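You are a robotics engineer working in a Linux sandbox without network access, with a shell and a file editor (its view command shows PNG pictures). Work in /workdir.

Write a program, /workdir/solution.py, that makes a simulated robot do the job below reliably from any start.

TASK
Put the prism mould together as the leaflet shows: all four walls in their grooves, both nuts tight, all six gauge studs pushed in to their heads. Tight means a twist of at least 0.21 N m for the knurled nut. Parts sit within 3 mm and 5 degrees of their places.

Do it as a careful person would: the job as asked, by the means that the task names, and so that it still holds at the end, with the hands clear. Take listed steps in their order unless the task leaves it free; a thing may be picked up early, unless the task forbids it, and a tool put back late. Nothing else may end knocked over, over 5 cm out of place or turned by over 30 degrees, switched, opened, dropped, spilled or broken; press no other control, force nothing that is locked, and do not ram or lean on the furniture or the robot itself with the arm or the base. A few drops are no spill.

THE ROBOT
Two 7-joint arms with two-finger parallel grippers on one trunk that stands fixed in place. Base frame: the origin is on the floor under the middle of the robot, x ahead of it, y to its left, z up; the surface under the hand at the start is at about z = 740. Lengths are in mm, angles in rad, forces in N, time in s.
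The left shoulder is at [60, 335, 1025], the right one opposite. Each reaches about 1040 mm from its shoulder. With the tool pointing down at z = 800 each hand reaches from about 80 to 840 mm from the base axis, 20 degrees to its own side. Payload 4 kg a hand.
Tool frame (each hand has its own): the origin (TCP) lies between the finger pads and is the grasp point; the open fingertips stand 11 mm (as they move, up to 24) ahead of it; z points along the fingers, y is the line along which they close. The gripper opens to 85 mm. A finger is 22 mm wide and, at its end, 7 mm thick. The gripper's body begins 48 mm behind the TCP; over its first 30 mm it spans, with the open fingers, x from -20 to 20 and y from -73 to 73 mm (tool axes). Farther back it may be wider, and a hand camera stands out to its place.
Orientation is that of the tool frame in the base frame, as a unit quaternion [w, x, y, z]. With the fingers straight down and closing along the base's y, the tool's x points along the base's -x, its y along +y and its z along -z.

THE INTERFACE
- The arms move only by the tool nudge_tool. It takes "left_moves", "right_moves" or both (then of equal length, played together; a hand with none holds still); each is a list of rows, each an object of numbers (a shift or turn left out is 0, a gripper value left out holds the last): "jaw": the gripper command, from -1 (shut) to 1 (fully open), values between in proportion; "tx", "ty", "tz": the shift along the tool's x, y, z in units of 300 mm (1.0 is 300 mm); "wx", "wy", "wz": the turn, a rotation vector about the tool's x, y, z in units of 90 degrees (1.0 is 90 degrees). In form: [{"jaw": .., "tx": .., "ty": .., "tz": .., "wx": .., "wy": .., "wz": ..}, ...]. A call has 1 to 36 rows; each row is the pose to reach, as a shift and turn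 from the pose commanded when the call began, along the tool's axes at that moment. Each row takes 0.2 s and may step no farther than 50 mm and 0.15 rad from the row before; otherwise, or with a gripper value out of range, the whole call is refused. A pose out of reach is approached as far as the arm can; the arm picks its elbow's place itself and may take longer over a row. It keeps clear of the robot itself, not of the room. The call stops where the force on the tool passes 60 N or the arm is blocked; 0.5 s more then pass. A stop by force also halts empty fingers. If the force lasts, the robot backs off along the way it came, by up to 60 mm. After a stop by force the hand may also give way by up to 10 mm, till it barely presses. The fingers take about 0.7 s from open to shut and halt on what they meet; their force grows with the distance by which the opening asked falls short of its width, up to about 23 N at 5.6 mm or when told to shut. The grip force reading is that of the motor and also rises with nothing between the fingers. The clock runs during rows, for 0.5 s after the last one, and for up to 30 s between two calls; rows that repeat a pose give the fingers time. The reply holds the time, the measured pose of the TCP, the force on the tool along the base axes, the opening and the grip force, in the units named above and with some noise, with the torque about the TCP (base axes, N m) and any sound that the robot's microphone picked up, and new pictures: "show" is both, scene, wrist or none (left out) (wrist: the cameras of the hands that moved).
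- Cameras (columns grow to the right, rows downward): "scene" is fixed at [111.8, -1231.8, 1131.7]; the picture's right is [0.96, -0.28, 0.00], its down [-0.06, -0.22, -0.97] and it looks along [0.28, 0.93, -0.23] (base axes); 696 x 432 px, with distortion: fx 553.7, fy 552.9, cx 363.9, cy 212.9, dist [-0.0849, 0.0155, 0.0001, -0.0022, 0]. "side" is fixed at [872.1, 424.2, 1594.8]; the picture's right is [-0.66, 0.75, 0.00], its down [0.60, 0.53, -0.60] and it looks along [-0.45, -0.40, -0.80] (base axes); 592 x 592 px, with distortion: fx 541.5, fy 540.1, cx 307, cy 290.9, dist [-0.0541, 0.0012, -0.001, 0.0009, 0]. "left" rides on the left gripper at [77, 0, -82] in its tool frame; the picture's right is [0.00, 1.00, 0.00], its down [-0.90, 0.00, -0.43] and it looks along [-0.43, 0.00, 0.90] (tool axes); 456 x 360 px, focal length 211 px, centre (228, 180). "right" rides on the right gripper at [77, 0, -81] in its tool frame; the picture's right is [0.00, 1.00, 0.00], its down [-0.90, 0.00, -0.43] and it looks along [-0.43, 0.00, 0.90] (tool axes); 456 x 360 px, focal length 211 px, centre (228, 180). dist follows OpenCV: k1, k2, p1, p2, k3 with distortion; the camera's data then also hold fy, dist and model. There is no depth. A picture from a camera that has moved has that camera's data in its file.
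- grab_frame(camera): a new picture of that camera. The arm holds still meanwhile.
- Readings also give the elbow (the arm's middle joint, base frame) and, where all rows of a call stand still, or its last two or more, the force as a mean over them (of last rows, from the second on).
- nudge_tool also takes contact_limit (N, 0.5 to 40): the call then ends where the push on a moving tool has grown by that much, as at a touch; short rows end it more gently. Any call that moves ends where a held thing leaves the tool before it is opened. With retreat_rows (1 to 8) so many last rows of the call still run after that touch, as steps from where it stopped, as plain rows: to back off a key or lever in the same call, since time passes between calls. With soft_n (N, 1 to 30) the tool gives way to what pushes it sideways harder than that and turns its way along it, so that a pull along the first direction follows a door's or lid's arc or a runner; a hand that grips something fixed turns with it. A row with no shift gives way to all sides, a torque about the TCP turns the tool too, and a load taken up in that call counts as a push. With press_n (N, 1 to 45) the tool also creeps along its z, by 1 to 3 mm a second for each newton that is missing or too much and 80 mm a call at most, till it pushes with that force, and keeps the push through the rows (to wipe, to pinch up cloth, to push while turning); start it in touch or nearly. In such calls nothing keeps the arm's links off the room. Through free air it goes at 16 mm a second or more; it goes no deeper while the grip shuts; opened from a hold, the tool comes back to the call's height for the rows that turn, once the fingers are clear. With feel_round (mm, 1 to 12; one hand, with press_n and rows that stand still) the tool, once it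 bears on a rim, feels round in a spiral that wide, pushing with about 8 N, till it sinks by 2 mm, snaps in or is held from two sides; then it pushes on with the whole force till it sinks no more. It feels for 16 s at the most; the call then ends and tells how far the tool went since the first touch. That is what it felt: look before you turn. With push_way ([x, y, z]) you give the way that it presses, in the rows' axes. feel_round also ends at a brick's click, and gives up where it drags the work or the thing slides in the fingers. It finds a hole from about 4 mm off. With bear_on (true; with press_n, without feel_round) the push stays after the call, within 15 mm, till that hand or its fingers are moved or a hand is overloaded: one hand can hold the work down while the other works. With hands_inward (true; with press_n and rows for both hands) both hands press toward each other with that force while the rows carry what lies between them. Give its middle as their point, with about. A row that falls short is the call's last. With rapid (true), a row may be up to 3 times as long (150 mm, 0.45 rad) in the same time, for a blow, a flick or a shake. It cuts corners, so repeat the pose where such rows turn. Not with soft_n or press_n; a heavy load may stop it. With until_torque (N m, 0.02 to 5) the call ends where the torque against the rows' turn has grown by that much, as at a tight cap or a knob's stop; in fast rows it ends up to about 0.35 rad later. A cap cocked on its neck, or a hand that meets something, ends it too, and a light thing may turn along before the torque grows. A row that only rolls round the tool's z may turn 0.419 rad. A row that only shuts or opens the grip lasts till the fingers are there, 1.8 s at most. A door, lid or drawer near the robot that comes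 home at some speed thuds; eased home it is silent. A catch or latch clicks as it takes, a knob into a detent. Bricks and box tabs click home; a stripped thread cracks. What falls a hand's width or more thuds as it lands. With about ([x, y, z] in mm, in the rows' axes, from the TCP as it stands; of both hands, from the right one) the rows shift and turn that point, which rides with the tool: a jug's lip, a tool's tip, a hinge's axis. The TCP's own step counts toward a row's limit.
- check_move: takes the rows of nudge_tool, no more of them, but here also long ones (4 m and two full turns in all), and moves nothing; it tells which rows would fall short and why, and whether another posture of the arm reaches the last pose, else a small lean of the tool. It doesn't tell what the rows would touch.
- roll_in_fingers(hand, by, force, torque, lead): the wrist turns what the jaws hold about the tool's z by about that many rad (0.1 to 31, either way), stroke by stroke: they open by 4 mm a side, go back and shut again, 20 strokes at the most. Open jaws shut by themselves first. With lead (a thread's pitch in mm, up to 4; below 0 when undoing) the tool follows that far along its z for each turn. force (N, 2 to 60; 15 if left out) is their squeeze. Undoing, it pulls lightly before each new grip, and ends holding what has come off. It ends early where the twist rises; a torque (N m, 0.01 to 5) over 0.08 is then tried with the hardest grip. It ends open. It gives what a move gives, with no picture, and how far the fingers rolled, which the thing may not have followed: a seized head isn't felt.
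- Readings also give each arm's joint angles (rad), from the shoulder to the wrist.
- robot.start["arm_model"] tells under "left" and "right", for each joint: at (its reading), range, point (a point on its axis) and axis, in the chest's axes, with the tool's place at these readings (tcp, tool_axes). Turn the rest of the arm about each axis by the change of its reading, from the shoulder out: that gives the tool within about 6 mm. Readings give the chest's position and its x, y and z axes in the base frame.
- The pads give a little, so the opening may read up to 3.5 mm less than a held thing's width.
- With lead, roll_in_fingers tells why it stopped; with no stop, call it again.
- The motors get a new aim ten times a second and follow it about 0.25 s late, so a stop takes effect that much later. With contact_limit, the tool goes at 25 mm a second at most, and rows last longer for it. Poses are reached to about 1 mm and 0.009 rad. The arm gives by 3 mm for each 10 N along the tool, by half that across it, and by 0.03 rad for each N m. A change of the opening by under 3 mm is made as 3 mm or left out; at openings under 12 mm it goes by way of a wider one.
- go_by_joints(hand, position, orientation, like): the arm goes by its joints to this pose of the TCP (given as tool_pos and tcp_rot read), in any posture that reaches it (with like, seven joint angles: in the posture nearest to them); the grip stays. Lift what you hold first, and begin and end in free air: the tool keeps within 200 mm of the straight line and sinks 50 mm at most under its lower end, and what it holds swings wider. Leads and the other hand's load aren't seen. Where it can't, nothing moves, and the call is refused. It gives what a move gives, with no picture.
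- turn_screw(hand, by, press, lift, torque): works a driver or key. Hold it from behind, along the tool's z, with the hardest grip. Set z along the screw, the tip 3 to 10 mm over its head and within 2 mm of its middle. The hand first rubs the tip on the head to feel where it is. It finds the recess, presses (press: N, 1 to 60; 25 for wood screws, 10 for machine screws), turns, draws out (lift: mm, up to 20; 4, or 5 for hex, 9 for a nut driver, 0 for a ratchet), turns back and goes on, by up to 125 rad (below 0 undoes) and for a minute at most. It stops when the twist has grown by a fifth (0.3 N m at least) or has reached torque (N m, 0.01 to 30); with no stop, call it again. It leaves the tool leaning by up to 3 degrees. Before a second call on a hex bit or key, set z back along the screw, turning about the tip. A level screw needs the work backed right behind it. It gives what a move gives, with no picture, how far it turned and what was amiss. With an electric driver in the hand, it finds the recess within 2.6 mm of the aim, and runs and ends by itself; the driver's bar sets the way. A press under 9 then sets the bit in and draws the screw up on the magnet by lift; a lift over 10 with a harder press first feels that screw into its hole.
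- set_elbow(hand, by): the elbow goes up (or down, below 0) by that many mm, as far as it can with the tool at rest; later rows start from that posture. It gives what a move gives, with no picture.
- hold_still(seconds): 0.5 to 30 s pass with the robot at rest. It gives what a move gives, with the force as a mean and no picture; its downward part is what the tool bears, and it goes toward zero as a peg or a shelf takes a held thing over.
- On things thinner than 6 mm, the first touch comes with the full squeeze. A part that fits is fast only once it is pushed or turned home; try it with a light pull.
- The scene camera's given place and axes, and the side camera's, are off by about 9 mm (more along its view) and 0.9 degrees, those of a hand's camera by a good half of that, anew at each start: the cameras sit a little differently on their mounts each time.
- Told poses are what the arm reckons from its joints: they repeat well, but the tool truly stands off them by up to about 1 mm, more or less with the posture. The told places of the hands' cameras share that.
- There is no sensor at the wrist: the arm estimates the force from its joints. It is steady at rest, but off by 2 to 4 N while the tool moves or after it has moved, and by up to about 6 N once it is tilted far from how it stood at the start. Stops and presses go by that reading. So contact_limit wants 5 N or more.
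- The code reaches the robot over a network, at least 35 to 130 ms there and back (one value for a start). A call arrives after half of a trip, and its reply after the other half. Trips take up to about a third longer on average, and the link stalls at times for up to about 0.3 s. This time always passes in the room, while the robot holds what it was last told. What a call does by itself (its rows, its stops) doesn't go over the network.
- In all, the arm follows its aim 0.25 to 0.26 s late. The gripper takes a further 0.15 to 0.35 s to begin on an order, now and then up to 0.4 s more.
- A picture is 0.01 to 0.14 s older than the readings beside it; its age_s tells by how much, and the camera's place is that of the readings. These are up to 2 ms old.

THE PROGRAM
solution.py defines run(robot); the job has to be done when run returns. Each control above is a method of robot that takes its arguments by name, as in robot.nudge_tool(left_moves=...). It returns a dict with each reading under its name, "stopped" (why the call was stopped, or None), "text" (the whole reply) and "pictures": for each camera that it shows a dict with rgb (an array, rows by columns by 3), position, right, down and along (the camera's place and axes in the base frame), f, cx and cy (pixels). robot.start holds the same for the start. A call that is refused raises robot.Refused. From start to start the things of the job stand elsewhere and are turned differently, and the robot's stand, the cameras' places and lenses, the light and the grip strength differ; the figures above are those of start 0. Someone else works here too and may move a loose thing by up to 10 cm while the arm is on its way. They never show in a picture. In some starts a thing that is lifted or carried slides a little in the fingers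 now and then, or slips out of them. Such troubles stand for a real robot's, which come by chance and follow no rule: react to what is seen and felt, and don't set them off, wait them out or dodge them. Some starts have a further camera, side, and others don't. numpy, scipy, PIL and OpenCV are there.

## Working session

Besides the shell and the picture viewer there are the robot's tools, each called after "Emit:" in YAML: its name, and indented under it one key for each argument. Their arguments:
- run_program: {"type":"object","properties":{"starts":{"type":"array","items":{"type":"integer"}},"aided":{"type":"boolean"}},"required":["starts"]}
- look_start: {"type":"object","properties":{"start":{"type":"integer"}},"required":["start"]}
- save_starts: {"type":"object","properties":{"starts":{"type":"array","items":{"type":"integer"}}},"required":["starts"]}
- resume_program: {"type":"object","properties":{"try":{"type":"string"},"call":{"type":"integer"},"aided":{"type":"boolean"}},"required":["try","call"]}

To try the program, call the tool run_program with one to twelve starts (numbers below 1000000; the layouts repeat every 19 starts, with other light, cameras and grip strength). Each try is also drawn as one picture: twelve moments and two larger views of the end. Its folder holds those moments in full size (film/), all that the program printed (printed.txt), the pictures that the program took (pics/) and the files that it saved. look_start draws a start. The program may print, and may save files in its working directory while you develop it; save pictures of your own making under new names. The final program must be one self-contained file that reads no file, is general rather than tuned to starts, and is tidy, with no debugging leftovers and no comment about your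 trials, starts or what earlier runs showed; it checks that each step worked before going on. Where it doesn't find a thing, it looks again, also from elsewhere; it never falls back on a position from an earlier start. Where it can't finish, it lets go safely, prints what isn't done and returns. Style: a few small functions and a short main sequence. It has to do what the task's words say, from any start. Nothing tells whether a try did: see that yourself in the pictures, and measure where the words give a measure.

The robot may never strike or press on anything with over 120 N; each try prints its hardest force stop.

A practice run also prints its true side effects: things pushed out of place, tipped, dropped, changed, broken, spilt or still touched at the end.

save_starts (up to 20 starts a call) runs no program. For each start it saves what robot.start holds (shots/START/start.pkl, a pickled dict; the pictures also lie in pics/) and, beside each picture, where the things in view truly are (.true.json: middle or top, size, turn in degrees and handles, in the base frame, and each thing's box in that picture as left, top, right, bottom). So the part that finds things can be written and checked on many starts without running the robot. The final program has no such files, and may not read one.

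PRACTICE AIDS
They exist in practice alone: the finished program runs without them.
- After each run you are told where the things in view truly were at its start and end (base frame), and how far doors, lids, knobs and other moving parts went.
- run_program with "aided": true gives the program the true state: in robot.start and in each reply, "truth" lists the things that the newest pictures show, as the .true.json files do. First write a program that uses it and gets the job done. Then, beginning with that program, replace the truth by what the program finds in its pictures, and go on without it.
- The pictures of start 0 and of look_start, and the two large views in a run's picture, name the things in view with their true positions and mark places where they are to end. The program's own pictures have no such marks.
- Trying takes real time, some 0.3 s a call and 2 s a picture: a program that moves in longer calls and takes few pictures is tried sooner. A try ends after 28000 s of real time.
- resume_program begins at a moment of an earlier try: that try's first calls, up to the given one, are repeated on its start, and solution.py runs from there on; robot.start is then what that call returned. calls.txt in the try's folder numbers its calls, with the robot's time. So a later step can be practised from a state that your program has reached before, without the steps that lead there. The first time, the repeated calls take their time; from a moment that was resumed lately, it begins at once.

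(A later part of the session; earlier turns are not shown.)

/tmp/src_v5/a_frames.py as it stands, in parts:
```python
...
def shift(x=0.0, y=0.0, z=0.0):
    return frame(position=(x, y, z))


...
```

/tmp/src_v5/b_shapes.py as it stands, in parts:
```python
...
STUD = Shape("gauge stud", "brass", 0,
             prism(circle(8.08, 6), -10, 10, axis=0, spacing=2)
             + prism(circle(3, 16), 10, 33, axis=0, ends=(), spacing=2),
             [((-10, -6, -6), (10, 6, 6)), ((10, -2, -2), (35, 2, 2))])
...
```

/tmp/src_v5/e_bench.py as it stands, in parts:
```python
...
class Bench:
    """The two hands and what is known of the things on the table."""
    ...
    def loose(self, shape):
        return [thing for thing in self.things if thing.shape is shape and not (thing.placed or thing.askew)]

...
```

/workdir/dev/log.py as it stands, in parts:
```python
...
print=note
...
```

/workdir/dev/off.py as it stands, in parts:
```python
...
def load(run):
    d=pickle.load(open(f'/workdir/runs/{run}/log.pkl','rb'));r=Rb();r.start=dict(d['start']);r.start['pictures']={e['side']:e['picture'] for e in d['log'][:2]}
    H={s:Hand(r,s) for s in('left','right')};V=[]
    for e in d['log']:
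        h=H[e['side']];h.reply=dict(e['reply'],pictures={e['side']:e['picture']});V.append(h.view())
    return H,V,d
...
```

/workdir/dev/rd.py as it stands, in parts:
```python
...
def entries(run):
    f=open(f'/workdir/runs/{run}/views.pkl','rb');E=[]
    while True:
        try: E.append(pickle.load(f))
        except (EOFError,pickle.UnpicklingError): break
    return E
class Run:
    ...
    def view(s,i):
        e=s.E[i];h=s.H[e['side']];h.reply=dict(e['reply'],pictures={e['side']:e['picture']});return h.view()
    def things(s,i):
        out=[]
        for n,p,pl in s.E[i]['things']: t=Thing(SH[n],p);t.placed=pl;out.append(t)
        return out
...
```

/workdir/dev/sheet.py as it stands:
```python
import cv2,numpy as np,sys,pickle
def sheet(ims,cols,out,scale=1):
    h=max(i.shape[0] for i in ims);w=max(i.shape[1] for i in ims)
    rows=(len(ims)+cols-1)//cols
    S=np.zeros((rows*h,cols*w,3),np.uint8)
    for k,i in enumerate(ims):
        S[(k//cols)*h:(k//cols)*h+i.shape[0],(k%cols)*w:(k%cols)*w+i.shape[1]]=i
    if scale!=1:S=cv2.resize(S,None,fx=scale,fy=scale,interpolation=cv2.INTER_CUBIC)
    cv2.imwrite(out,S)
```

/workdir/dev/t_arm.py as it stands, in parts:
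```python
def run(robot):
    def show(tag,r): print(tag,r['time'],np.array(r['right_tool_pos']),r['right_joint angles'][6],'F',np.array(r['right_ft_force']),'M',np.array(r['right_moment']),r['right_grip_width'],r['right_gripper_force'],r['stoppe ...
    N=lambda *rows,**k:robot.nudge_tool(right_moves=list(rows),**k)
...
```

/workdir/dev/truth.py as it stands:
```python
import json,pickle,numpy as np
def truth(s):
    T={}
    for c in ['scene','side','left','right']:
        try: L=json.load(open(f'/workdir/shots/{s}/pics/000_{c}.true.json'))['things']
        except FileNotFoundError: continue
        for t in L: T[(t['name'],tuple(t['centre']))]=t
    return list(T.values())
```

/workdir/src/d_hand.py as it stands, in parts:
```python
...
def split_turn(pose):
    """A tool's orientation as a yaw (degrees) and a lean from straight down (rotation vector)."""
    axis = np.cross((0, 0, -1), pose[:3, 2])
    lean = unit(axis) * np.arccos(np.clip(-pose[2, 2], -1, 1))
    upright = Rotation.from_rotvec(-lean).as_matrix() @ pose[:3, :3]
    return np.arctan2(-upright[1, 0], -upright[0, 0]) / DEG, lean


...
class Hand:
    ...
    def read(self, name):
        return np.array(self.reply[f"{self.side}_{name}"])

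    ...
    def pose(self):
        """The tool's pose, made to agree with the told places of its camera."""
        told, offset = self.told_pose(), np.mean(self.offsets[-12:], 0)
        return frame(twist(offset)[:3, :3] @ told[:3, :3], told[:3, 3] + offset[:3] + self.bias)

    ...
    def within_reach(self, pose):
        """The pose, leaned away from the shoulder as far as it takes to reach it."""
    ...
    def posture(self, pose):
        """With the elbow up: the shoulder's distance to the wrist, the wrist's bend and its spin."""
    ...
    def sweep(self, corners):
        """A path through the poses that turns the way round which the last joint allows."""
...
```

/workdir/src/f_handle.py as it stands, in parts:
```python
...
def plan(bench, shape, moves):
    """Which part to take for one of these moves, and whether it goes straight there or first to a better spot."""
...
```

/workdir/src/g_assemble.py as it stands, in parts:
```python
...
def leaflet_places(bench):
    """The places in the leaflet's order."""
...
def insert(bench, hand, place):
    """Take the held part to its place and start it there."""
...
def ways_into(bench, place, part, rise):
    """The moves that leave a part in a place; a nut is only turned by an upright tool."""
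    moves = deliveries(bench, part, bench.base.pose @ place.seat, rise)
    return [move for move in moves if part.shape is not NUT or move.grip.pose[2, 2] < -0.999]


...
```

View /workdir/runs/017_start36/film.png

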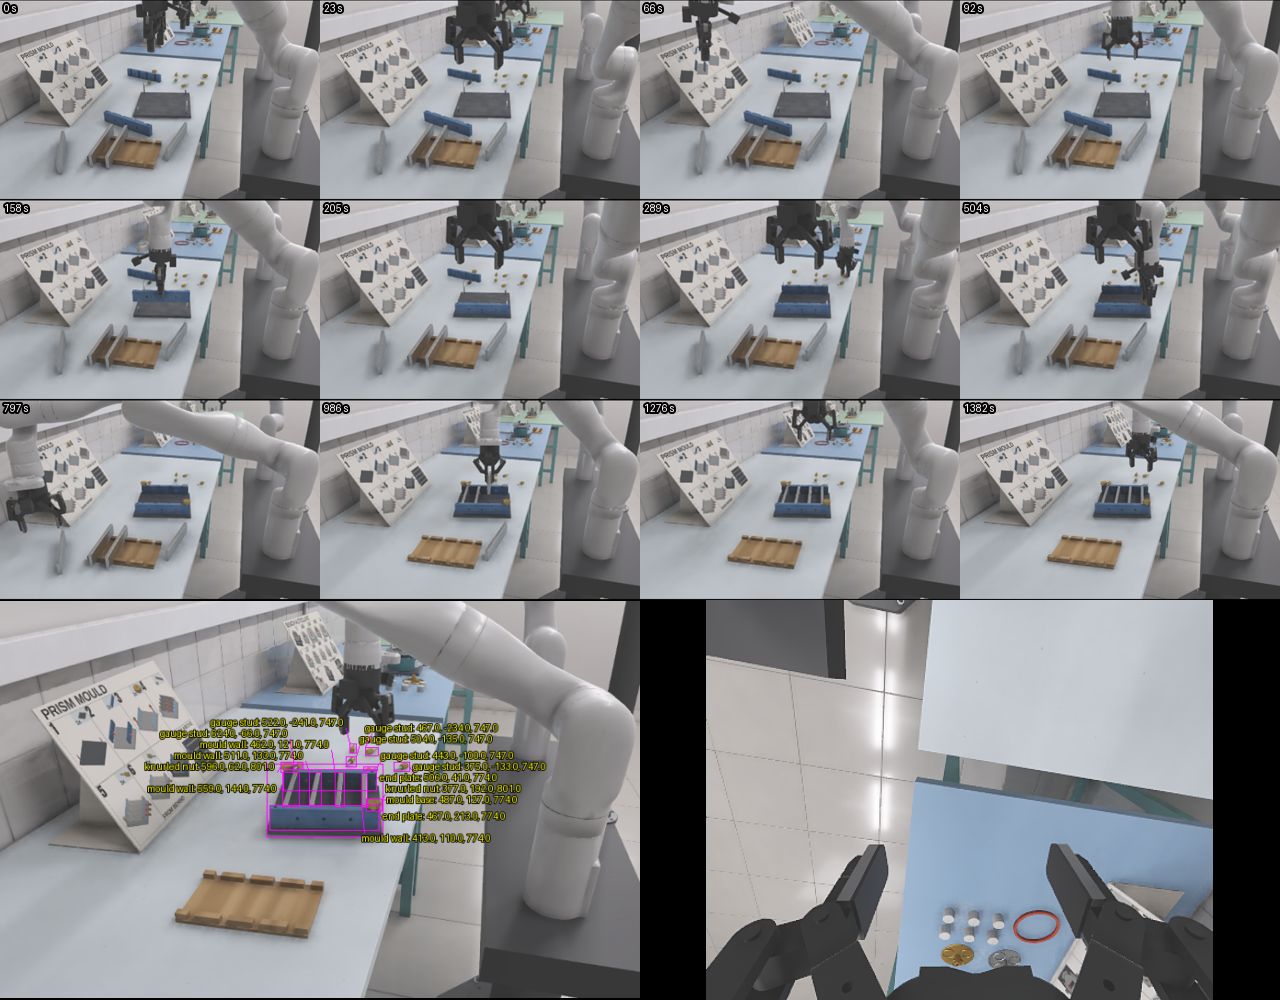

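```bash
cd /workdir/dev; cat off.py | head -40; cat > p1.py <<'E'
from rd import *
R=Run('017_start36');st=R.H['left'].robot.start
print(st['arm_model']['left']['range'])
for i in (104,105,107):
    v=R.view(i);h=v.hand;print(i,h.pose[:3,3],split_turn(h.pose)[0],h.read('joint angles'),h.posture(h.pose))
b=Bench.__new__(Bench);b.hands=[R.H['right'],R.H['left']];b.things=R.things(108);b.failed_grips=[];b.overviews=[]
pl=leaflet_places(b)[8]
moves=ways_into(b,pl,b.loose(STUD)[0],0);m,d=plan(b,STUD,moves)
t=h.within_reach(shift(z=76)@m.part.pose@m.approach);print(t[:3,3],split_turn(t),h.posture(t))
h.aim=h.pose
for p in h.sweep([t]): print(p[:3,3].round(),round(split_turn(p)[0]),np.round(h.posture(p),2))
E
python3 p1.py
```

```text
import os;os.environ.setdefault("OMP_NUM_THREADS","1");os.environ.setdefault("OPENBLAS_NUM_THREADS","1")
import sys,pickle,glob,time,numpy as np,cv2
sys.path[:0]=['/workdir/dev']
src=''.join(open(f).read() for f in sorted(glob.glob('/workdir/src/[a-z]_*.py')))
open('/workdir/dev/_lib.py','w').write(src)
from _lib import *
import builtins;builtins.note=lambda *a:None
import _lib
from sheet import sheet
from truth import truth
np.set_printoptions(precision=2,suppress=True,linewidth=200)
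class Rb: pass
def load(run):
    d=pickle.load(open(f'/workdir/runs/{run}/log.pkl','rb'));r=Rb();r.start=dict(d['start']);r.start['pictures']={e['side']:e['picture'] for e in d['log'][:2]}
    H={s:Hand(r,s) for s in('left','right')};V=[]
    for e in d['log']:
        h=H[e['side']];h.reply=dict(e['reply'],pictures={e['side']:e['picture']});V.append(h.view())
    return H,V,d
def true_things(s):
    out=[]
    for t in truth(s%19):
        c=np.array(t['centre']);n=t['name'];P=shift(*c)
        if n=='mould base': out.append(Thing(BASE,shift(c[0],c[1],754)@turn('z',t['yaw']+90)))
        if n=='end plate': out.append(Thing(PLATE,P@turn('z',t['yaw']+90)))
        if n=='mould wall': out.append(Thing(WALL,P@turn('z',t['yaw'])))
        if n=='gauge stud': out.append(Thing(STUD,P@turn('z',t['yaw'])@shift(-12.5)))
        if n=='knurled nut': out.append(Thing(NUT,shift(c[0],c[1],749.7)))
    return out
SURVEYS=[0,2,3,4,5,7,8,12,14,16]
def draw(view,things,k=2,others=(),mask=True):
    im=view.rgb[...,::-1].copy()
    if mask: im[~view.free]=im[~view.free]*.7+(0,40,0)
    im=cv2.resize(im.clip(0,255).astype(np.uint8),None,fx=k,fy=k,interpolation=cv2.INTER_CUBIC)
    for t in things:
        off,cl,w,P,n,o=measure_edges([t],view,others,1.3)
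        for q,ww,l,c in zip(view.project(P),w,off,cl):
            if ww>0: cv2.circle(im,tuple(int(a) for a in ((q+.5)*k-.5)*16),8*k,(0,255,0) if ((abs(l)<.6)&(c>.2)).any() else (0,0,255),-1,cv2.LINE_AA,4)
    return im
def deg(v): return np.r_[v[:3],v[3:]/DEG]
def loadcal(s):
[[-3.05433, 3.05433], [-2.19911, 2.19911], [-3.05433, 3.05433], [0.03491, 2.53073], [-3.05433, 3.05433], [-2.04204, 2.04204], [-3.05433, 3.05433]]
104 [415.18 109.13 816.32] -77.31809299329042 [ 3.05 -0.77  2.26  1.92  0.75  0.85 -2.99] (np.float64(433.7958906809595), np.float64(0.678393130076632), np.float64(-2.2873783899856206))
105 [458.29 120.21 833.49] -77.39462567253841 [ 2.98 -0.8   2.21  1.81  0.76  0.94 -2.9 ] (np.float64(462.1947881016722), np.float64(0.7488745684968121), np.float64(-2.2295415751263006))
107 [413.57 109.58 833.15] -77.37626642836727 [ 3.03 -0.73  2.23  1.93  0.74  0.86 -2.99] (np.float64(429.1200928574456), np.float64(0.6853012383909591), np.float64(-2.30179132282964))
[450.66 -83.1  842.72] (np.float64(61.4889743762961), array([-0.,  0.,  0.])) (np.float64(577.6596382473638), np.float64(1.0026963275977852), np.float64(1.2547235615625785))
[414. 107. 833.] -80 [430.78   0.69  -2.26]
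[415. 101. 834.] -87 [434.96   0.7   -2.14]
[416.  95. 834.] -95 [439.2    0.7   -2.03]
[418.  88. 834.] -102 [443.5    0.71  -1.92]
[419.  82. 835.] -109 [447.84   0.72  -1.81]
[420.  76. 835.] -116 [452.25   0.73  -1.69]
[421.  70. 835.] -123 [456.7    0.74  -1.58]
[422.  63. 835.] -131 [461.2    0.75  -1.47]
[424.  57. 836.] -138 [465.75   0.76  -1.35]
[425.  51. 836.] -145 [470.35   0.77  -1.24]
[426.  45. 836.] -152 [474.99   0.77  -1.12]
[427.  38. 837.] -159 [479.67   0.78  -1.01]
[429.  32. 837.] -166 [484.4    0.79  -0.89]
[430.  26. 837.] -174 [489.17   0.8   -0.78]
[431.  19. 838.] 179 [493.98   0.81  -0.66]
[432.  13. 838.] 172 [498.82   0.82  -0.55]
[433.   7. 838.] 165 [503.71   0.83  -0.43]
[435.   1. 839.] 158 [508.63   0.84  -0.32]
[436.  -6. 839.] 151 [513.59   0.85  -0.2 ]
[437. -12. 839.] 143 [518.58   0.87  -0.08]
[438. -18. 839.] 136 [523.61   0.88   0.03]
[439. -24. 840.] 129 [528.67   0.89   0.15]
[441. -31. 840.] 122 [533.76   0.9    0.27]
[442. -37. 840.] 115 [538.88   0.91   0.38]
[443. -43. 841.] 107 [544.03   0.92   0.5 ]
[444. -49. 841.] 100 [549.21   0.93   0.62]
[445. -56. 841.] 93 [554.42   0.95   0.74]
[447. -62. 842.] 86 [559.66   0.96   0.85]
[448. -68. 842.] 79 [564.92   0.97   0.97]
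[449. -74. 842.] 72 [570.21   0.98   1.09]
[450. -81. 843.] 64 [575.53   1.     1.21]
[451. -83. 843.] 61 [577.66   1.     1.25]
```

```bash
cd /workdir/dev; cat > j1.py <<'E'
from rd import *
for run in sys.argv[1:]:
    run=os.path.basename(run);E=entries(run);out=''
    for s in('left','right'):
        J=np.array([e['reply'][s+'_joint angles'] for e in E])
        out+=f" {s[0]} min {J.min(0).round(1)} max {J.max(0).round(1)}"
    print(run[4:],out.replace('  ',' '))
E
python3 j1.py ../runs/017_* ../runs/015_* | cut -c1-220; cat > j2.py <<'E'
from rd import *
E=entries(sys.argv[1]);s=sys.argv[2]
for i in range(int(sys.argv[3]),min(len(E),int(sys.argv[4]))):
    r=E[i]['reply']
    if E[i]['side']==s: print(i,r['time'],np.array(r[s+'_tool_pos']).round(),np.array(r[s+'_joint angles']),r[s+'_elbow'])
E
python3 j2.py 017_start36 left 0 108 | awk 'NR%2==0' | cut -c1-150
```

```text
start101  l min [-0.4 0.2 -0.2 0.7 -0.7 0.6 -2.5] max [1.1 1. 1.2 2.1 0.2 1.6 2.7] r min [-0.3 0.2 -0.4 0.5 -1.2 0.6 -2.3] max [1.1 1.4 1.3 2.2 0.2 1.7 2.9]
start103  l min [-0.7 0.2 -0.6 0.6 -1.3 1. -2.3] max [1.3 1.2 1.6 2.1 0.4 1.7 2.9] r min [-1.  0.2 -1.3 0.4 -1.3 0.2 -2.4] max [1.9 1.4 1.7 2.3 0.8 1.7 2.9]
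start104  l min [-0.7 0.2 -0.7 0.7 -1.4 0.6 -2.3] max [1.4 1.4 1.8 2.3 0.4 1.8 3. ] r min [-0.8 0. -1.  0.6 -1.3 0.4 -2.4] max [1.6 1.3 1.5 2.3 0.6 1.7 3. ]
start105  l min [-1.3 0.1 -1.3 0.7 -1.2 0.8 -2.5] max [1.3 1.1 1.5 2.1 0.7 1.7 3. ] r min [-0.8 0.1 -1.1 0.7 -1.6 0.1 -2.4] max [1.7 1.3 1.4 2.4 0.6 1.6 2.9]
start115  l min [-0.4 0.2 -0.1 0.7 -1.1 1. -2.6] max [1.4 1. 1.4 1.7 0.1 1.7 2.9] r min [-0.4 0.1 -0.6 0.6 -0.8 0.5 -2.4] max [1.3 1.1 1.3 2.2 0.3 1.6 2.9]
start118  l min [-0.8 0.2 -0.7 0.7 -1.1 1. -2.4] max [1.2 1. 1.4 1.8 0.4 1.7 2.9] r min [-1.5 0.2 -1.9 0.7 -0.  0.3 -2.9] max [0.6 1.4 0. 2.3 1.3 1.8 2.6]
start31  l min [-1.2 0.2 -1.1 0.4 -0.6 0.7 -2.2] max [1.2 1.3 0.6 1.9 0.8 1.6 2.5] r min [-0.1 0.2 -0.2 0.6 -1.  0.9 -2. ] max [1.2 1.2 1.1 1.7 0. 1.5 2.7]
start32  l min [-0.8 0.2 -0.6 0.3 -0.7 0.4 -2.4] max [1.3 1.3 0.8 2.4 0.5 1.7 2.5] r min [-1.1 0.2 -1.2 0.7 -0.5 0.4 -2.3] max [0.8 1. 0.5 2.3 0.6 1.6 2.5]
start34  l min [-0.7 0.2 -0.6 0.4 -0.8 0.5 -2.3] max [1.3 1.2 0.9 2.1 0.4 1.5 2.5] r min [-0.8 0.2 -1.1 0.7 -0.8 0.4 -2.2] max [1. 1.1 0.8 2.3 0.7 1.5 2.5]
start35  l min [-0.8 0.2 -0.5 0.3 -0.5 0.6 -2.1] max [1.2 1.3 0.6 2.1 0.3 1.5 2.7] r min [-0.8 0.2 -1.  0.4 -0.7 0.3 -2.3] max [1. 1.3 0.7 2.3 0.6 1.5 2.5]
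start36  l min [ 1.6 -1.3 1.  0.6 0.5 0.7 -3.1] max [ 3.1 -0.5 2.5 2.3 1.3 2.  2.3] r min [-0.7 0.2 -0.6 0.6 -1.2 0.8 -2.4] max [1.4 1.2 1.3 2.3 0.5 1.6 2.8]
start37  l min [-1.  0.1 -0.9 0.7 -0.9 0.5 -2.4] max [1.1 1. 1.1 2.4 0.5 1.5 2.5] r min [-1.3 0.2 -1.1 0.5 -0.8 0.3 -2.6] max [1.3 1.2 0.9 2.3 0.7 1.5 2.6]
start0  l min [-0.7 0. -0.7 0.7 -0.8 0.4 -2.2] max [1.3 1.1 0.9 2.4 0.4 1.5 2.5] r min [-0.9 0.2 -1.2 0.7 -1.  0.3 -2.4] max [1.3 1.1 1.1 2.3 0.7 1.6 2.5]
start11  l min [-1.3 0.2 -1.2 0.4 -0.4 0.5 -2.2] max [1. 1.3 0.5 2.1 0.7 1.6 2.6] r min [-0.9 0.2 -0.5 0.3 -1.1 0.6 -2.2] max [1. 1.3 1.1 1.8 0.5 1.6 2.6]
start14  l min [-1.  0.2 -0.9 0.4 -0.5 0.6 -2.5] max [1.1 1.2 0.5 2. 0.5 1.6 2.7] r min [-0.7 0.2 -0.7 0.4 -1.1 0.5 -2.3] max [1.4 1.3 1.2 2.1 0.5 1.6 2.8]
start2  l min [-1.4 0.2 -1.1 0.3 -0.9 0.3 -2.5] max [0.8 1.4 0.7 2.1 0.9 1.6 2.7] r min [-1.  0.1 -0.8 0.4 -0.8 0.7 -2.6] max [0.8 1.2 0.8 1.8 0.5 1.5 2.5]
start3  l min [-0.4 0.2 -0.2 0.3 -1.1 0.7 -2.8] max [1.5 1.3 1.3 1.9 0.1 1.6 2.6] r min [-1.3 0.2 -0.9 0.4 -1.1 0.7 -2.4] max [1.3 1.2 1.2 1.8 0.6 1.6 2.5]
start4  l min [-0.7 0.2 -0.7 0.5 -0.6 0.5 -2.3] max [1. 1.2 0.7 2.1 0.4 1.5 2.4] r min [-1.  0.1 -1.5 0.6 -0.6 0.3 -2.5] max [1.3 1.2 0.6 2.3 1. 1.6 2.4]
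start5  l min [-0.9 0.2 -0.6 0.4 -0.4 0.6 -2.2] max [1. 1.3 0.4 2. 0.4 1.5 2.8] r min [-0.7 0.2 -0.7 0.3 -0.7 0.5 -2.4] max [1. 1.3 0.8 2. 0.6 1.5 2.5]
start7  l min [-1.4 0.2 -1.3 0.3 -0.5 0.4 -2.3] max [0.9 1.3 0.6 2.2 0.7 1.6 2.5] r min [-1.4 0.2 -1.2 0.3 -0.5 0.5 -2.2] max [0.7 1.4 0.6 2.1 1. 1.5 2.6]
10 62.3 [ 459.  459. 1041.] [ 1.94 -0.63  1.69  1.58  0.63  1.5   1.28] [160.1, 550.9, 1369.1]
12 71.2 [ 697.  155. 1041.] [ 3.02 -1.    1.79  0.78  1.08  1.67  2.14] [409.1, 360.9, 1259.1]
14 87.4 [532. 136. 961.] [ 2.85 -0.96  1.7   1.43  0.95  1.55  1.7 ] [390.1, 416.0, 1272.0]
16 98.2 [456. 108. 961.] [ 2.99 -0.58  2.16  1.63  0.51  1.2  -1.29] [285.9, 350.0, 1379.9]
18 140.0 [563. 324. 867.] [ 2.45 -1.1   1.74  1.6   1.1   1.41 -0.58] [356.2, 557.2, 1220.0]
20 155.7 [475. 182. 873.] [ 2.7  -0.94  1.81  1.81  0.97  1.24 -1.42] [368.0, 461.9, 1278.9]
22 160.6 [468. 213. 872.] [ 2.61 -0.92  1.79  1.87  0.97  1.22 -1.38] [351.0, 487.1, 1285.0]
24 172.1 [468. 213. 853.] [ 2.62 -0.95  1.82  1.9   1.02  1.19 -1.41] [359.9, 485.0, 1276.1]
26 193.7 [479. 170. 833.] [ 2.76 -0.99  1.88  1.83  1.04  1.17 -1.46] [389.1, 448.3, 1259.1]
28 198.8 [469. 214. 833.] [ 2.64 -0.97  1.86  1.91  1.05  1.15 -1.42] [368.0, 483.9, 1267.1]
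61 800.4 [655. 508. 856.] [ 2.55 -0.98  2.51  1.08  0.55  1.24 -2.12] [356.9, 510.3, 1263.0]
63 811.1 [688. 528. 780.] [ 2.58 -1.15  2.54  0.94  0.58  1.2  -2.07] [392.8, 518.2, 1199.9]
65 822.9 [524. 135. 866.] [ 3.05 -0.69  2.43  1.7   0.59  0.87 -2.65] [324.1, 338.1, 1353.2]
67 832.4 [544. 140. 834.] [ 3.06 -0.83  2.42  1.56  0.62  0.99 -2.62] [368.0, 339.1, 1312.2]
69 863.5 [603. 154. 831.] [ 3.03 -0.94  2.38  1.35  0.67  1.11 -2.53] [396.9, 349.9, 1277.0]
71 868.7 [559. 145. 832.] [ 3.03 -0.87  2.38  1.51  0.66  1.03 -2.62] [377.9, 348.0, 1299.8]
73 881.9 [571. 462. 862.] [ 2.22 -1.19  1.67  1.51  1.19  1.5   0.92] [306.0, 631.2, 1187.2]
75 892.4 [534. 459. 785.] [ 2.17 -1.27  1.75  1.71  1.3   1.36  0.79] [295.8, 654.0, 1154.2]
77 903.9 [543. 141. 866.] [ 2.8  -1.11  1.75  1.57  1.09  1.36  0.19] [416.0, 442.9, 1219.1]
79 912.9 [496. 129. 833.] [ 2.85 -1.11  1.78  1.72  1.14  1.32  0.03] [423.0, 425.9, 1216.0]
81 944.0 [467. 123. 832.] [ 2.85 -1.09  1.77  1.8   1.13  1.29 -0.05] [419.2, 423.1, 1224.1]
83 949.2 [511. 133. 833.] [ 2.85 -1.13  1.79  1.67  1.14  1.33  0.08] [423.8, 428.0, 1212.0]
85 959.1 [622. 468. 862.] [ 2.33 -1.21  1.73  1.29  1.18  1.53  1.03] [339.1, 605.9, 1178.9]
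87 970.1 [584. 465. 786.] [ 2.25 -1.3   1.77  1.52  1.28  1.39  0.9 ] [324.0, 635.2, 1145.0]
89 985.1 [431. 112. 866.] [ 3.06 -0.7   2.21  1.82  0.69  1.02 -2.94] [328.8, 336.9, 1349.0]
91 994.0 [478. 124. 834.] [ 3.01 -0.8   2.25  1.77  0.76  0.95 -2.88] [358.9, 355.1, 1320.9]
93 1024.9 [506. 130. 832.] [ 2.99 -0.84  2.24  1.7   0.78  0.99 -2.83] [369.9, 361.9, 1308.1]
95 1030.1 [462. 120. 832.] [ 3.01 -0.79  2.23  1.81  0.77  0.94 -2.93] [355.0, 353.0, 1324.9]
97 1039.3 [331. 385. 856.] [ 1.95 -0.57  1.86  2.35  0.81  0.79 -2.12] [154.9, 530.9, 1382.0]
99 1050.1 [368. 381. 780.] [ 2.26 -0.76  2.21  2.31  1.12  0.66 -2.36] [252.1, 541.1, 1335.1]
101 1061.2 [386. 102. 865.] [ 3.06 -0.7   2.18  1.87  0.61  1.03 -2.95] [327.0, 337.0, 1350.1]
103 1069.9 [429. 113. 834.] [ 3.04 -0.74  2.24  1.9   0.74  0.88 -2.97] [339.1, 344.1, 1339.9]
105 1099.2 [458. 120. 834.] [ 2.98 -0.8   2.21  1.81  0.76  0.94 -2.9 ] [356.1, 360.9, 1322.0]
107 1104.6 [413. 110. 833.] [ 3.03 -0.73  2.23  1.93  0.74  0.86 -2.99] [336.8, 345.0, 1341.1]
```

Emit:
save_starts:
  starts: [55,56,57,58,59,60,61,62,63,64,65,66,67,68,69,70,71,72,73,74]

```text
shots/55: start.pkl, pics/000_scene.true.json, pics/000_right.true.json, pics/000_left.true.json, pics/000_side.true.json
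shots/56: start.pkl, pics/000_scene.true.json, pics/000_right.true.json, pics/000_left.true.json, pics/000_side.true.json
shots/57: start.pkl, pics/000_scene.true.json, pics/000_right.true.json, pics/000_left.true.json, pics/000_side.true.json
shots/58: start.pkl, pics/000_scene.true.json, pics/000_right.true.json, pics/000_left.true.json, pics/000_side.true.json
shots/59: start.pkl, pics/000_scene.true.json, pics/000_right.true.json, pics/000_left.true.json, pics/000_side.true.json
shots/60: start.pkl, pics/000_scene.true.json, pics/000_right.true.json, pics/000_left.true.json, pics/000_side.true.json
shots/61: start.pkl, pics/000_scene.true.json, pics/000_right.true.json, pics/000_left.true.json, pics/000_side.true.json
shots/62: start.pkl, pics/000_scene.true.json, pics/000_right.true.json, pics/000_left.true.json, pics/000_side.true.json
shots/63: start.pkl, pics/000_scene.true.json, pics/000_right.true.json, pics/000_left.true.json, pics/000_side.true.json
shots/64: start.pkl, pics/000_scene.true.json, pics/000_right.true.json, pics/000_left.true.json, pics/000_side.true.json
shots/65: start.pkl, pics/000_scene.true.json, pics/000_right.true.json, pics/000_left.true.json, pics/000_side.true.json
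shots/66: start.pkl, pics/000_scene.true.json, pics/000_right.true.json, pics/000_left.true.json, pics/000_side.true.json
shots/67: start.pkl, pics/000_scene.true.json, pics/000_right.true.json, pics/000_left.true.json, pics/000_side.true.json
shots/68: start.pkl, pics/000_scene.true.json, pics/000_right.true.json, pics/000_left.true.json, pics/000_side.true.json
shots/69: start.pkl, pics/000_scene.true.json, pics/000_right.true.json, pics/000_left.true.json, pics/000_side.true.json
shots/70: start.pkl, pics/000_scene.true.json, pics/000_right.true.json, pics/000_left.true.json, pics/000_side.true.json
shots/71: start.pkl, pics/000_scene.true.json, pics/000_right.true.json, pics/000_left.true.json, pics/000_side.true.json
shots/72: start.pkl, pics/000_scene.true.json, pics/000_right.true.json, pics/000_left.true.json, pics/000_side.true.json
shots/73: start.pkl, pics/000_scene.true.json, pics/000_right.true.json, pics/000_left.true.json, pics/000_side.true.json
shots/74: start.pkl, pics/000_scene.true.json, pics/000_right.true.json, pics/000_left.true.json, pics/000_side.true.json
```

```bash
cd /workdir/dev; python3 - <<'E'
import pickle,numpy as np
np.set_printoptions(precision=2,suppress=True,linewidth=200)
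for s in [17]+list(range(55,75)):
    d=pickle.load(open(f'/workdir/shots/{s}/start.pkl','rb'))
    print(s,s%19,np.array(d['left_tool_pos']).round(),np.array(d['left_joint angles']),np.array(d['right_tool_pos']).round(),np.array(d['right_joint angles']))
E
python3 - <<'E'
import sys;sys.path.insert(0,'/workdir/dev')
from rd import *
for run in('017_start31','017_start32','017_start34','017_start35'):
    E=entries(run)
    for i,s in((2,'left'),(10,'right'),(70,'right')): print(s,E[i]['reply'][s+'_tool_pos'],E[i]['reply'][s+'_joint angles'])
E
```

```text
17 17 [ 505.  336. 1033.] [ 0.54  0.41  0.83  1.5  -0.3   1.36 -2.83] [ 374.  -42. 1047.] [ 0.66  0.29 -0.12  1.51  0.04  1.34  2.37]
55 17 [ 524.  346. 1021.] [ 0.61  0.53  1.06  1.47 -0.47  1.41 -2.67] [ 534. -101. 1008.] [ 0.15  0.61 -0.55  1.22  0.31  1.39  2.47]
56 18 [ 433.  156. 1071.] [ 0.01  0.29 -0.58  1.48  0.16  1.41  2.55] [ 433. -154. 1060.] [-0.02  0.31 -0.63  1.5   0.19  1.39  2.52]
57 0 [ 524.  147. 1017.] [ 0.01  0.55 -0.62  1.31  0.32  1.38  2.52] [ 489. -236. 1027.] [-0.47  0.56 -1.13  1.49  0.51  1.41  2.46]
58 1 [ 480.  366. 1000.] [ 0.75  0.56  1.33  1.67 -0.55  1.36 -2.48] [ 526. -134. 1002.] [ 0.    0.6  -0.69  1.32  0.38  1.36  2.45]
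59 2 [ 467.  278. 1051.] [-0.68  0.56 -1.32  1.52  0.54  1.48  2.48] [ 453.  -82. 1095.] [ 0.38  0.38 -0.28  1.24  0.1   1.53  2.49]
60 3 [508. 279. 988.] [-0.51  0.59 -1.02  1.54  0.52  1.3   2.56] [ 514. -177.  993.] [-0.17  0.58 -0.83  1.44  0.43  1.31  2.45]
61 4 [ 513.  179. 1005.] [-0.2   0.58 -0.89  1.41  0.45  1.36  2.44] [ 461. -289. 1025.] [-0.75  0.69 -1.51  1.61  0.7   1.5   2.34]
62 5 [ 486.  243. 1029.] [-0.27  0.4  -0.68  1.51  0.26  1.32  2.7 ] [ 450.  -94. 1089.] [ 0.3   0.37 -0.37  1.28  0.13  1.51  2.48]
63 6 [ 452.  302. 1071.] [-0.8   0.69 -1.63  1.52  0.69  1.64  2.36] [ 444. -116. 1094.] [ 0.15  0.35 -0.53  1.32  0.18  1.51  2.48]
64 7 [ 411.  206. 1085.] [-0.59  0.43 -1.38  1.54  0.43  1.52  2.35] [ 433. -151. 1080.] [-0.07  0.33 -0.73  1.44  0.21  1.45  2.49]
65 8 [ 440.  132. 1074.] [ 0.12  0.33 -0.51  1.42  0.16  1.44  2.52] [ 414. -199. 1083.] [-0.46  0.32 -1.1   1.54  0.29  1.46  2.49]
66 9 [ 433.  154. 1084.] [ 0.05  0.28 -0.52  1.44  0.14  1.45  2.57] [ 486. -244. 1007.] [-0.37  0.46 -0.85  1.56  0.36  1.28  2.61]
67 10 [ 479.  256. 1088.] [-0.57  0.55 -1.3   1.38  0.53  1.59  2.48] [ 520. -156. 1010.] [-0.04  0.56 -0.68  1.35  0.35  1.36  2.5 ]
68 11 [ 474.  264. 1019.] [-0.53  0.48 -1.04  1.57  0.42  1.33  2.58] [ 435. -149. 1088.] [-0.05  0.32 -0.7   1.42  0.21  1.48  2.5 ]
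69 12 [ 535.  378. 1021.] [ 0.26  0.45  0.57  1.41 -0.24  1.35 -2.82] [ 533. -105.  984.] [ 0.14  0.62 -0.55  1.28  0.32  1.32  2.46]
70 13 [ 438.  138. 1048.] [ 0.    0.36 -0.66  1.5   0.22  1.36  2.46] [ 472. -270. 1029.] [-0.67  0.67 -1.43  1.56  0.66  1.49  2.35]
71 14 [515. 174. 998.] [-0.12  0.56 -0.76  1.42  0.39  1.32  2.49] [ 518. -162. 1017.] [-0.05  0.54 -0.68  1.35  0.33  1.37  2.52]
72 15 [ 449.   96. 1086.] [ 0.28  0.37 -0.4   1.3   0.14  1.5   2.48] [ 518. -295.  987.] [-0.54  0.62 -1.04  1.51  0.54  1.32  2.59]
73 16 [ 537.  325. 1001.] [-0.66  0.81 -1.37  1.42  0.79  1.53  2.48] [ 495. -226. 1014.] [-0.43  0.59 -1.11  1.5   0.53  1.38  2.43]
74 17 [493. 388. 991.] [ 0.45  0.43  0.85  1.63 -0.34  1.24 -2.67] [ 531. -118. 1025.] [ 0.13  0.57 -0.52  1.23  0.28  1.41  2.51]
left [380.0, 520.2, 1059.4] [-1.21, 0.251, -0.852, 1.618, 0.194, 1.365, 2.077]
right [380.0, -520.4, 1061.4] [0.086, 0.173, 0.747, 1.66, -0.115, 1.353, 2.426]
right [379.7, -520.7, 1060.2] [0.098, 0.178, 0.77, 1.66, -0.124, 1.353, 2.435]
left [379.9, 520.3, 1060.1] [-0.609, 0.159, -0.082, 1.639, 0.012, 1.342, 2.274]
right [378.5, -520.4, 1060.2] [-0.726, 0.161, -0.213, 1.642, 0.03, 1.337, 2.253]
right [380.5, -521.5, 1060.0] [-0.499, 0.155, 0.051, 1.644, -0.005, 1.339, 2.295]
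left [380.2, 519.5, 1060.5] [-0.712, 0.168, -0.211, 1.632, 0.04, 1.349, 2.238]
right [380.6, -519.5, 1058.4] [-0.661, 0.162, -0.147, 1.642, 0.024, 1.335, 2.257]
right [381.3, -518.5, 1060.3] [-0.782, 0.173, -0.3, 1.632, 0.056, 1.346, 2.215]
left [380.3, 519.9, 1059.8] [-0.562, 0.161, -0.024, 1.637, 0.002, 1.347, 2.285]
right [378.4, -518.9, 1059.0] [-0.674, 0.161, -0.159, 1.642, 0.026, 1.342, 2.251]
right [380.3, -518.6, 1060.2] [-0.794, 0.171, -0.312, 1.634, 0.056, 1.346, 2.215]
```

```bash
cd /workdir; show(){ awk -v a=$2 -v b=$3 '$1>=a && $1<=b' runs/017_start$1/dbg.txt | grep -vE " mould [01]| held \[|stock (leaflet|end)" | cut -c1-200; echo; }; show 104 100 147 | grep -v "view" | tail -32; show 103 740 790 | grep -v view | tail -32
```

```text
 125  267.3 attempt 55 0.90
 126  269.2   > nudge_tool {'contact_limit': 10} [ 488.5 -108.7  865.1] F [ 0.6  2.2 -2.4] M [-0.56 -0.06  0.05] 16.10 
 127  275.7   > nudge_tool {'contact_limit': 12} [ 488.3 -108.3  856.6] F [ 0.3 -0.3 -1.1] M [-0.01 -0.15  0.08] 16.10 
 128  276.5    moved
 128  276.5    off [7.26 -1.13 50.47 | -0.13 -3.34 0.06] gap [45.12 55.82]
 129  278.8   > nudge_tool {'contact_limit': 30} [ 488.  -108.1  873.4] F [ 1.  -0.1 -3.3] M [ 0.    0.14 -0.05] 16.10 
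 130  279.6   > nudge_tool {'contact_limit': 30} [ 487.8 -108.1  873. ] F [ 0.9  0.  -3.4] M [-0.02  0.13 -0.04] 16.10 
 130  279.6 attempt 55 1.50
 131  281.9   > nudge_tool {'contact_limit': 10} [ 488.  -107.9  863.6] F [ 0.2  0.1 -4.9] M [-0.11 -0.02  0.18] 16.10 
 132  288.5   > nudge_tool {'contact_limit': 12} [ 488.4 -108.1  855.9] F [ 0.8  0.7 -1.6] M [-0.33 -0.17 -0.04] 16.10 
 133  289.3    moved
 133  289.3    off [6.07 -0.17 49.66 | 0.12 -3.99 -0.18] gap [43.27 56.05]
 134  291.8   > nudge_tool {'contact_limit': 30} [ 488.1 -108.3  872.9] F [ 0.1  1.2 -2.5] M [-0.24  0.05 -0.17] 16.10 
 135  292.5   > nudge_tool {'contact_limit': 30} [ 488.1 -108.2  874.1] F [ 0.9  1.1 -2.4] M [-0.22  0.14 -0.14] 16.10 
 135  292.5 attempt 55 2.20
 136  295.4   > nudge_tool {'contact_limit': 10} [ 488.5 -108.1  863.2] F [ 3.1  1.1 -3.1] M [-0.24  0.4   0.03] 16.10 
 137  302.0   > nudge_tool {'contact_limit': 12} [ 488.5 -108.1  855.1] F [-0.5  1.2 -2.7] M [-0.32 -0.22 -0.11] 16.10 
 138  302.8    moved
 138  302.8    off [4.37 -0.59 49.13 | 0.02 -4.24 -0.04] gap [42.34 55.91]
 139  305.3   > nudge_tool {'contact_limit': 30} [ 488.3 -108.   873.3] F [-0.1 -0.9 -2.9] M [-0.04 -0.14 -0.11] 16.10 
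 140  306.1   > nudge_tool {'contact_limit': 30} [ 488.4 -108.   873.4] F [-0.1 -0.8 -3.2] M [-0.05 -0.14 -0.13] 16.10 
 140  306.1 attempt 55 3.00
 141  309.0   > nudge_tool {'contact_limit': 10} [ 488.6 -108.5  862.2] F [ 1.6  2.1 -2. ] M [-0.48  0.3   0.19] 16.10 
 142  315.6   > nudge_tool {'contact_limit': 12} [ 488.9 -108.4  853.7] F [ 1.3  1.4 -2.4] M [-0.25  0.11  0.1 ] 16.10 
 143  316.3    moved
 143  316.3    off [3.45 -0.79 48.23 | -0.09 -4.64 0.03] gap [40.81 55.65]
 144  318.8   > nudge_tool {'contact_limit': 30} [ 489.6 -108.4  874.1] F [ 2.9  1.  -5.5] M [-0.23  0.49 -0.06] 16.10 
 145  319.5   > nudge_tool {'contact_limit': 30} [ 489.4 -108.4  874.1] F [ 3.   1.1 -5.5] M [-0.26  0.49 -0.07] 16.10 
 146  320.3   > nudge_tool {'contact_limit': 30} [ 489.4 -108.4  874. ] F [ 2.9  1.  -5.4] M [-0.24  0.49 -0.08] 16.10 
 147  321.1   > nudge_tool {'contact_limit': 30} [ 489.4 -108.4  874. ] F [ 3.   1.2 -5.5] M [-0.26  0.51 -0.08] 16.10 
 147  321.1 Looking again: the end plate does not find its way in

 744 1641.5 close look 0.89 [-1.27 0.32 -0.32 | -0.00 0.00 -0.12]
 747 1647.6   > nudge_tool {'contact_limit': 10} [ 451.1 -141.9  779.7] F [-0.2 -0.1  0.8] M [ 0.03 -0.02  0.02] 23.70 
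 748 1649.0 gripped 9.90 22.3 [-0.08 -0.22 -0.60 | 0.02 0.27 0.10]
 758 1666.3    off [-0.81 2.80 74.01 | -5.02 3.35 0.27] gap [78.44 69.58]
 758 1666.3 attempt 1.60
 760 1671.6   > nudge_tool {'contact_limit': 13} [580.6 -39.4 839. ] F [-0.2  1.3 -0.2] M [-0.19 -0.08  0.03] 9.90 stopped in row 14 (right hand): the force on the tool changed by as much as was asked
 760 1671.6 level [0.67 0.68 6.27 | 0.08 0.18 0.13] 0.00
 761 1672.3    off [-0.06 16.04 40.22 | 0.03 0.05 0.05] gap [40.29 40.16]
 762 1675.1   > nudge_tool {'contact_limit': 10} [569.2 -38.4 844.7] F [ 0.3 -0.4 -4. ] M [ 0.12  0.1  -0.04] 9.90 
 763 1681.9   > nudge_tool {'contact_limit': 20} [568.1 -42.6 836.3] F [-0.4  2.2 -3.7] M [-0.15 -0.16  0.05] 9.90 
 764 1688.4   > nudge_tool {'contact_limit': 20} [567.5 -40.3 831.7] F [-0.7  0.1 -1.9] M [ 0.34 -0.33  0.15] 9.90 
 765 1690.4   > nudge_tool {'contact_limit': 18} [565.5 -39.8 823.2] F [-0.7 -2.5  4.2] M [ 0.19 -0.21  0.21] 9.90 
 766 1691.1    off [0.83 0.42 24.35 | -2.58 0.24 -0.03] gap [24.66 24.04]
 767 1694.3   > nudge_tool {'contact_limit': 18} [565.1 -38.1 818. ] F [ 2.6  1.  -1.5] M [ 0.14 -0.08 -0.02] 9.90 stopped in row 10 (right hand): the force on the tool changed by as much as was asked
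 776 1706.3 seated 0.51 [-1.16 0.01 16.26 | -0.17 4.30 -0.33] [21.93 10.58]
 783 1716.8 seated 0.61 [-0.51 -0.90 19.86 | -0.00 3.10 0.20] [23.94 15.77]
 790 1727.8 seated 0.47 [0.10 -0.15 19.98 | -0.11 3.23 0.37] [24.24 15.71]
 790 1727.8 Looking again: the wall is not in its place
```

```bash
cd /workdir; show(){ awk -v a=$2 -v b=$3 '$1>=a && $1<=b' runs/017_start$1/dbg.txt | grep -vE " mould [01]| held \[|stock (leaflet|end|wall|gauge)" | cut -c1-200; echo; }; show 103 471 480; show 103 522 534;  show 105 590 597; show 105 641 650; show 105 725 737; show 101 279 291; show 118 247 256; show 118 290 327 | tail -26
```

```text
 471 1046.5   view 115 left
 471 1046.5 fallen? nut 0.84 3 [488.44  -7.63 749.57] [0. 0. 1.] True
 471 1046.5 plan nut 0.56 inf
 471 1046.5 == nut right [488.44  -7.63 749.7 ] width 28 cost 0.56 lean [-0. -0. -0.]
 477 1062.6   view 116 right
 477 1062.6 close look 0.77 [-0.52 -0.73 -0.01 | 0.00 0.00 0.16]
 480 1066.8   > nudge_tool {'contact_limit': 10} [488.6  -9.5 801.8] F [-0.2 -0.5  3.7] M [-0.12 -0.15 -0.07] 42.30 stopped in row 4 (right hand): the force on the tool changed by as much as was asked
 480 1066.8 gripped 42.30 0.0 [-0.02 0.10 -34.37 | -0.30 -0.27 -0.02]
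 480 1066.8 Looking again: the fingers missed the nut

 522 1153.5   view 128 right
 522 1153.5 fallen? nut 0.88 4 [488.36  -8.33 749.54] [-0.  0.  1.] True
 522 1153.5 plan nut 1.46 inf
 522 1153.5 == nut right [488.36  -8.33 749.7 ] width 28 cost 1.46 lean [0. 0. 0.]
 526 1168.6   view 129 right
 526 1168.6 close look 0.79 [-0.13 -0.56 -0.01 | -0.00 0.00 0.13]
 529 1173.9   > nudge_tool {'contact_limit': 10} [488.6 -10.  767.8] F [-1.1  0.8  1. ] M [-0.15 -0.19  0.04] 42.30 
 530 1175.5 gripped 28.10 23.0 [-0.09 0.19 -0.54 | 0.02 -0.23 0.17]
 531 1176.2   view 130 right

 590 1211.9   view 158 right
 590 1211.9 fallen? gauge stud 0.77 4 [ 377.01 -175.34  744.75] [ 0.08 -0.13  0.99] False
 590 1211.9 plan nut 4.28 inf
 590 1211.9 == nut right [375.56 236.28 749.69] width 28 cost 4.28 lean [-0.  0.  0.]
 594 1223.7   view 159 right
 594 1223.7 close look 0.68 [-2.92 1.88 -0.01 | 0.00 -0.00 0.03]
 597 1229.3   > nudge_tool {'contact_limit': 10} [373.  240.3 777.6] F [1.2 1.3 4.3] M [-0.36  0.17 -0.09] 42.50 stopped in row 10 (right hand): the force on the tool changed by as much as was asked; 
 597 1229.3 gripped 42.50 0.1 [0.40 1.23 -10.24 | -0.35 0.09 -0.10]
 597 1229.3 Looking again: the fingers missed the nut

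 641 1329.2   view 171 left
 641 1329.2 fallen? gauge stud 0.83 4 [484.25 175.15 746.84] [-0.  0.  1.] True
 641 1329.2 plan nut 1.54 inf
 641 1329.2 == nut right [375.63 236.38 749.7 ] width 28 cost 1.54 lean [0. 0. 0.]
 647 1347.3   view 172 right
 647 1347.3 close look 0.61 [2.50 1.16 -0.02 | -0.00 -0.00 -0.33]
 650 1353.0   > nudge_tool {'contact_limit': 10} [379.9 242.2 777.4] F [0.  0.4 4.6] M [-0.13 -0.1  -0.03] 42.50 stopped in row 10 (right hand): the force on the tool changed by as much as was asked; 
 650 1353.0 gripped 42.50 0.0 [1.01 -3.70 -10.08 | 0.92 0.25 -0.20]
 650 1353.0 Looking again: the fingers missed the nut

 726 1529.9   view 191 right
 728 1532.1   view 192 right
 728 1532.1    off [1.40 0.21 29.47 | 0.04 0.03 0.05] gap [29.47 29.47]
 729 1533.9   > nudge_tool {'contact_limit': 10} [324.3  83.4 840.9] F [2.  1.9 2.9] M [-0.22  0.21 -0.09] 27.90 
 730 1534.7   view 193 right
 730 1534.7    off [-0.17 -0.03 20.90 | 0.03 0.04 0.04] gap [20.9 20.9]
 730 1534.7 attempt 15 0.90
 731 1536.3   > nudge_tool {'contact_limit': 10} [323.4  82.9 838. ] F [1.8 1.6 1.6] M [-0.13  0.11 -0.07] 27.90 
 732 1543.0   > nudge_tool {'contact_limit': 12} [324.5  83.3 828.5] F [0.4 0.3 2.9] M [ 0.07 -0.12  0.05] 27.90 
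 733 1543.7   view 194 right
 733 1543.7    off [-0.64 -0.19 8.57 | 0.05 -0.02 -0.47] gap [8.57 8.57]
 734 1545.9   > nudge_tool {'contact_limit': 7} [324.5  82.9 827.6] F [1.9 1.  2.3] M [-0.08  0.04  0.09] 27.90 stopped in row 5 (right hand): the force on the tool changed by as much as was asked; th
 737 1550.4 plan nut inf inf
 737 1550.4 Looking again: no hand can take a nut to its place

 279  618.6   view 72 right
 279  618.6 fallen? gauge stud 0.83 4 [ 447.04 -204.24  746.89] [ 0. -0.  1.] True
 279  618.6 plan nut 0.87 inf
 279  618.6 == nut right [ 711.3  -100.09  749.6 ] width 28 cost 0.87 lean [0. 0. 0.]
 284  635.7   view 73 right
 284  635.7 close look 0.76 [0.40 -0.21 0.07 | -0.00 -0.00 0.24]
 287  640.9   > nudge_tool {'contact_limit': 10} [711.5 -98.8 767.1] F [-2.1 -0.5  1.1] M [ 0.09 -0.2   0.29] 42.40 
 288  642.5 gripped 28.10 34.9 [-0.13 0.25 0.13 | -0.07 0.02 0.18]
 289  643.2   view 74 right
 291  646.5   > nudge_tool {} [711.7 -98.7 847.5] F [ 0.5 -0.5 -1.4] M [0.25 0.2  0.13] 0.00 stopped in row 5 (right hand): the held thing left the tool; the commanded pose is now the measured one
 291  646.5 Looking again: the nut slipped out

 247  548.1   view 67 right
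 247  548.1 fallen? gauge stud 0.77 4 [ 420.9  -274.26  746.87] [ 0. -0.  1.] True
 247  548.1 == nut right [ 593.46 -211.6   745.01] width 28 cost 11.33 lean [-15.99   8.04   0.  ]
 252  565.5   view 68 right
 254  568.0   view 69 right
 256  570.2   view 70 right
 256  570.2 close look 0.37 [2.62 -6.10 0.43 | -1.75 -0.48 -0.00]
 256  570.2 Looking again: the nut is no longer where it was

 310  689.3   > nudge_tool {'contact_limit': 30} [ 629.2 -144.4  841.8] F [ 0.2 -0.5 -2.9] M [ 0.07 -0.04 -0.17] 28.10 
 310  689.3 attempt 15 1.50
 311  690.4   > nudge_tool {'contact_limit': 10} [ 629.3 -144.6  837.8] F [ 0.4 -0.8 -2.9] M [ 0.1   0.01 -0.1 ] 28.10 
 312  697.2   > nudge_tool {'contact_limit': 12} [ 629.6 -145.4  836.6] F [ 0.8 -2.4 -1.6] M [ 0.43  0.12 -0.17] 28.10 stopped in row 30 (right hand): the force on the tool changed by as much as was a
 313  698.0   view 86 right
 313  698.0    off [0.76 -0.39 15.75 | -0.04 -0.23 -0.07] gap [15.75 15.75]
 314  699.8   > nudge_tool {'contact_limit': 30} [ 629.8 -145.3  841.4] F [ 1.2 -0.7 -3.1] M [ 0.21  0.06 -0.12] 28.10 
 315  700.5   > nudge_tool {'contact_limit': 30} [ 629.7 -145.3  841.2] F [ 1.2 -0.7 -3.1] M [ 0.2   0.05 -0.13] 28.10 
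 315  700.5 attempt 15 2.20
 316  701.7   > nudge_tool {'contact_limit': 10} [ 629.7 -144.9  838.2] F [ 1.4 -0.8 -2.5] M [ 0.16  0.13 -0.13] 28.10 
 317  708.3   > nudge_tool {'contact_limit': 12} [ 630.1 -144.3  836.5] F [1.2 0.5 7.3] M [-0.12  0.27 -0.12] 28.10 
 318  709.1   view 87 right
 318  709.1    off [0.39 0.89 15.85 | 0.37 0.05 -0.11] gap [15.85 15.85]
 319  711.0   > nudge_tool {'contact_limit': 30} [ 629.7 -144.6  836.5] F [3.2 1.3 0.2] M [-0.09  0.27 -0.11] 28.10 
 320  712.4   > nudge_tool {'contact_limit': 30} [ 629.7 -144.3  839.8] F [ 0.5 -0.3 -2.4] M [ 0.04  0.01 -0.13] 28.10 
 320  712.4 attempt 15 3.00
 321  713.4   > nudge_tool {'contact_limit': 10} [ 629.3 -145.1  838.8] F [ 1.3 -0.7 -2.7] M [ 0.04  0.16 -0.08] 28.10 
 322  720.0   > nudge_tool {'contact_limit': 12} [ 629.9 -144.8  836.2] F [ 1.5 -0.1  7.8] M [-0.04  0.26 -0.1 ] 28.10 
 323  720.8   view 88 right
 323  720.8    off [0.59 0.22 15.68 | 0.14 -0.51 -0.12] gap [15.68 15.68]
 324  722.5   > nudge_tool {'contact_limit': 30} [ 629.7 -144.9  836.2] F [3.2 0.6 0.4] M [-0.02  0.18 -0.1 ] 28.10 
 325  723.9   > nudge_tool {'contact_limit': 30} [ 628.9 -145.1  840. ] F [ 1.9  0.9 -2.8] M [-0.13  0.21 -0.09] 28.10 
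 326  724.7   > nudge_tool {'contact_limit': 30} [ 629.  -145.3  841.5] F [ 1.9  1.  -2.8] M [-0.13  0.2  -0.1 ] 28.10 
 327  725.5   > nudge_tool {'contact_limit': 30} [ 629.1 -145.3  841.7] F [ 1.9  1.  -2.9] M [-0.12  0.2  -0.1 ] 28.10 
 327  725.5 Looking again: the nut does not find its way in
```

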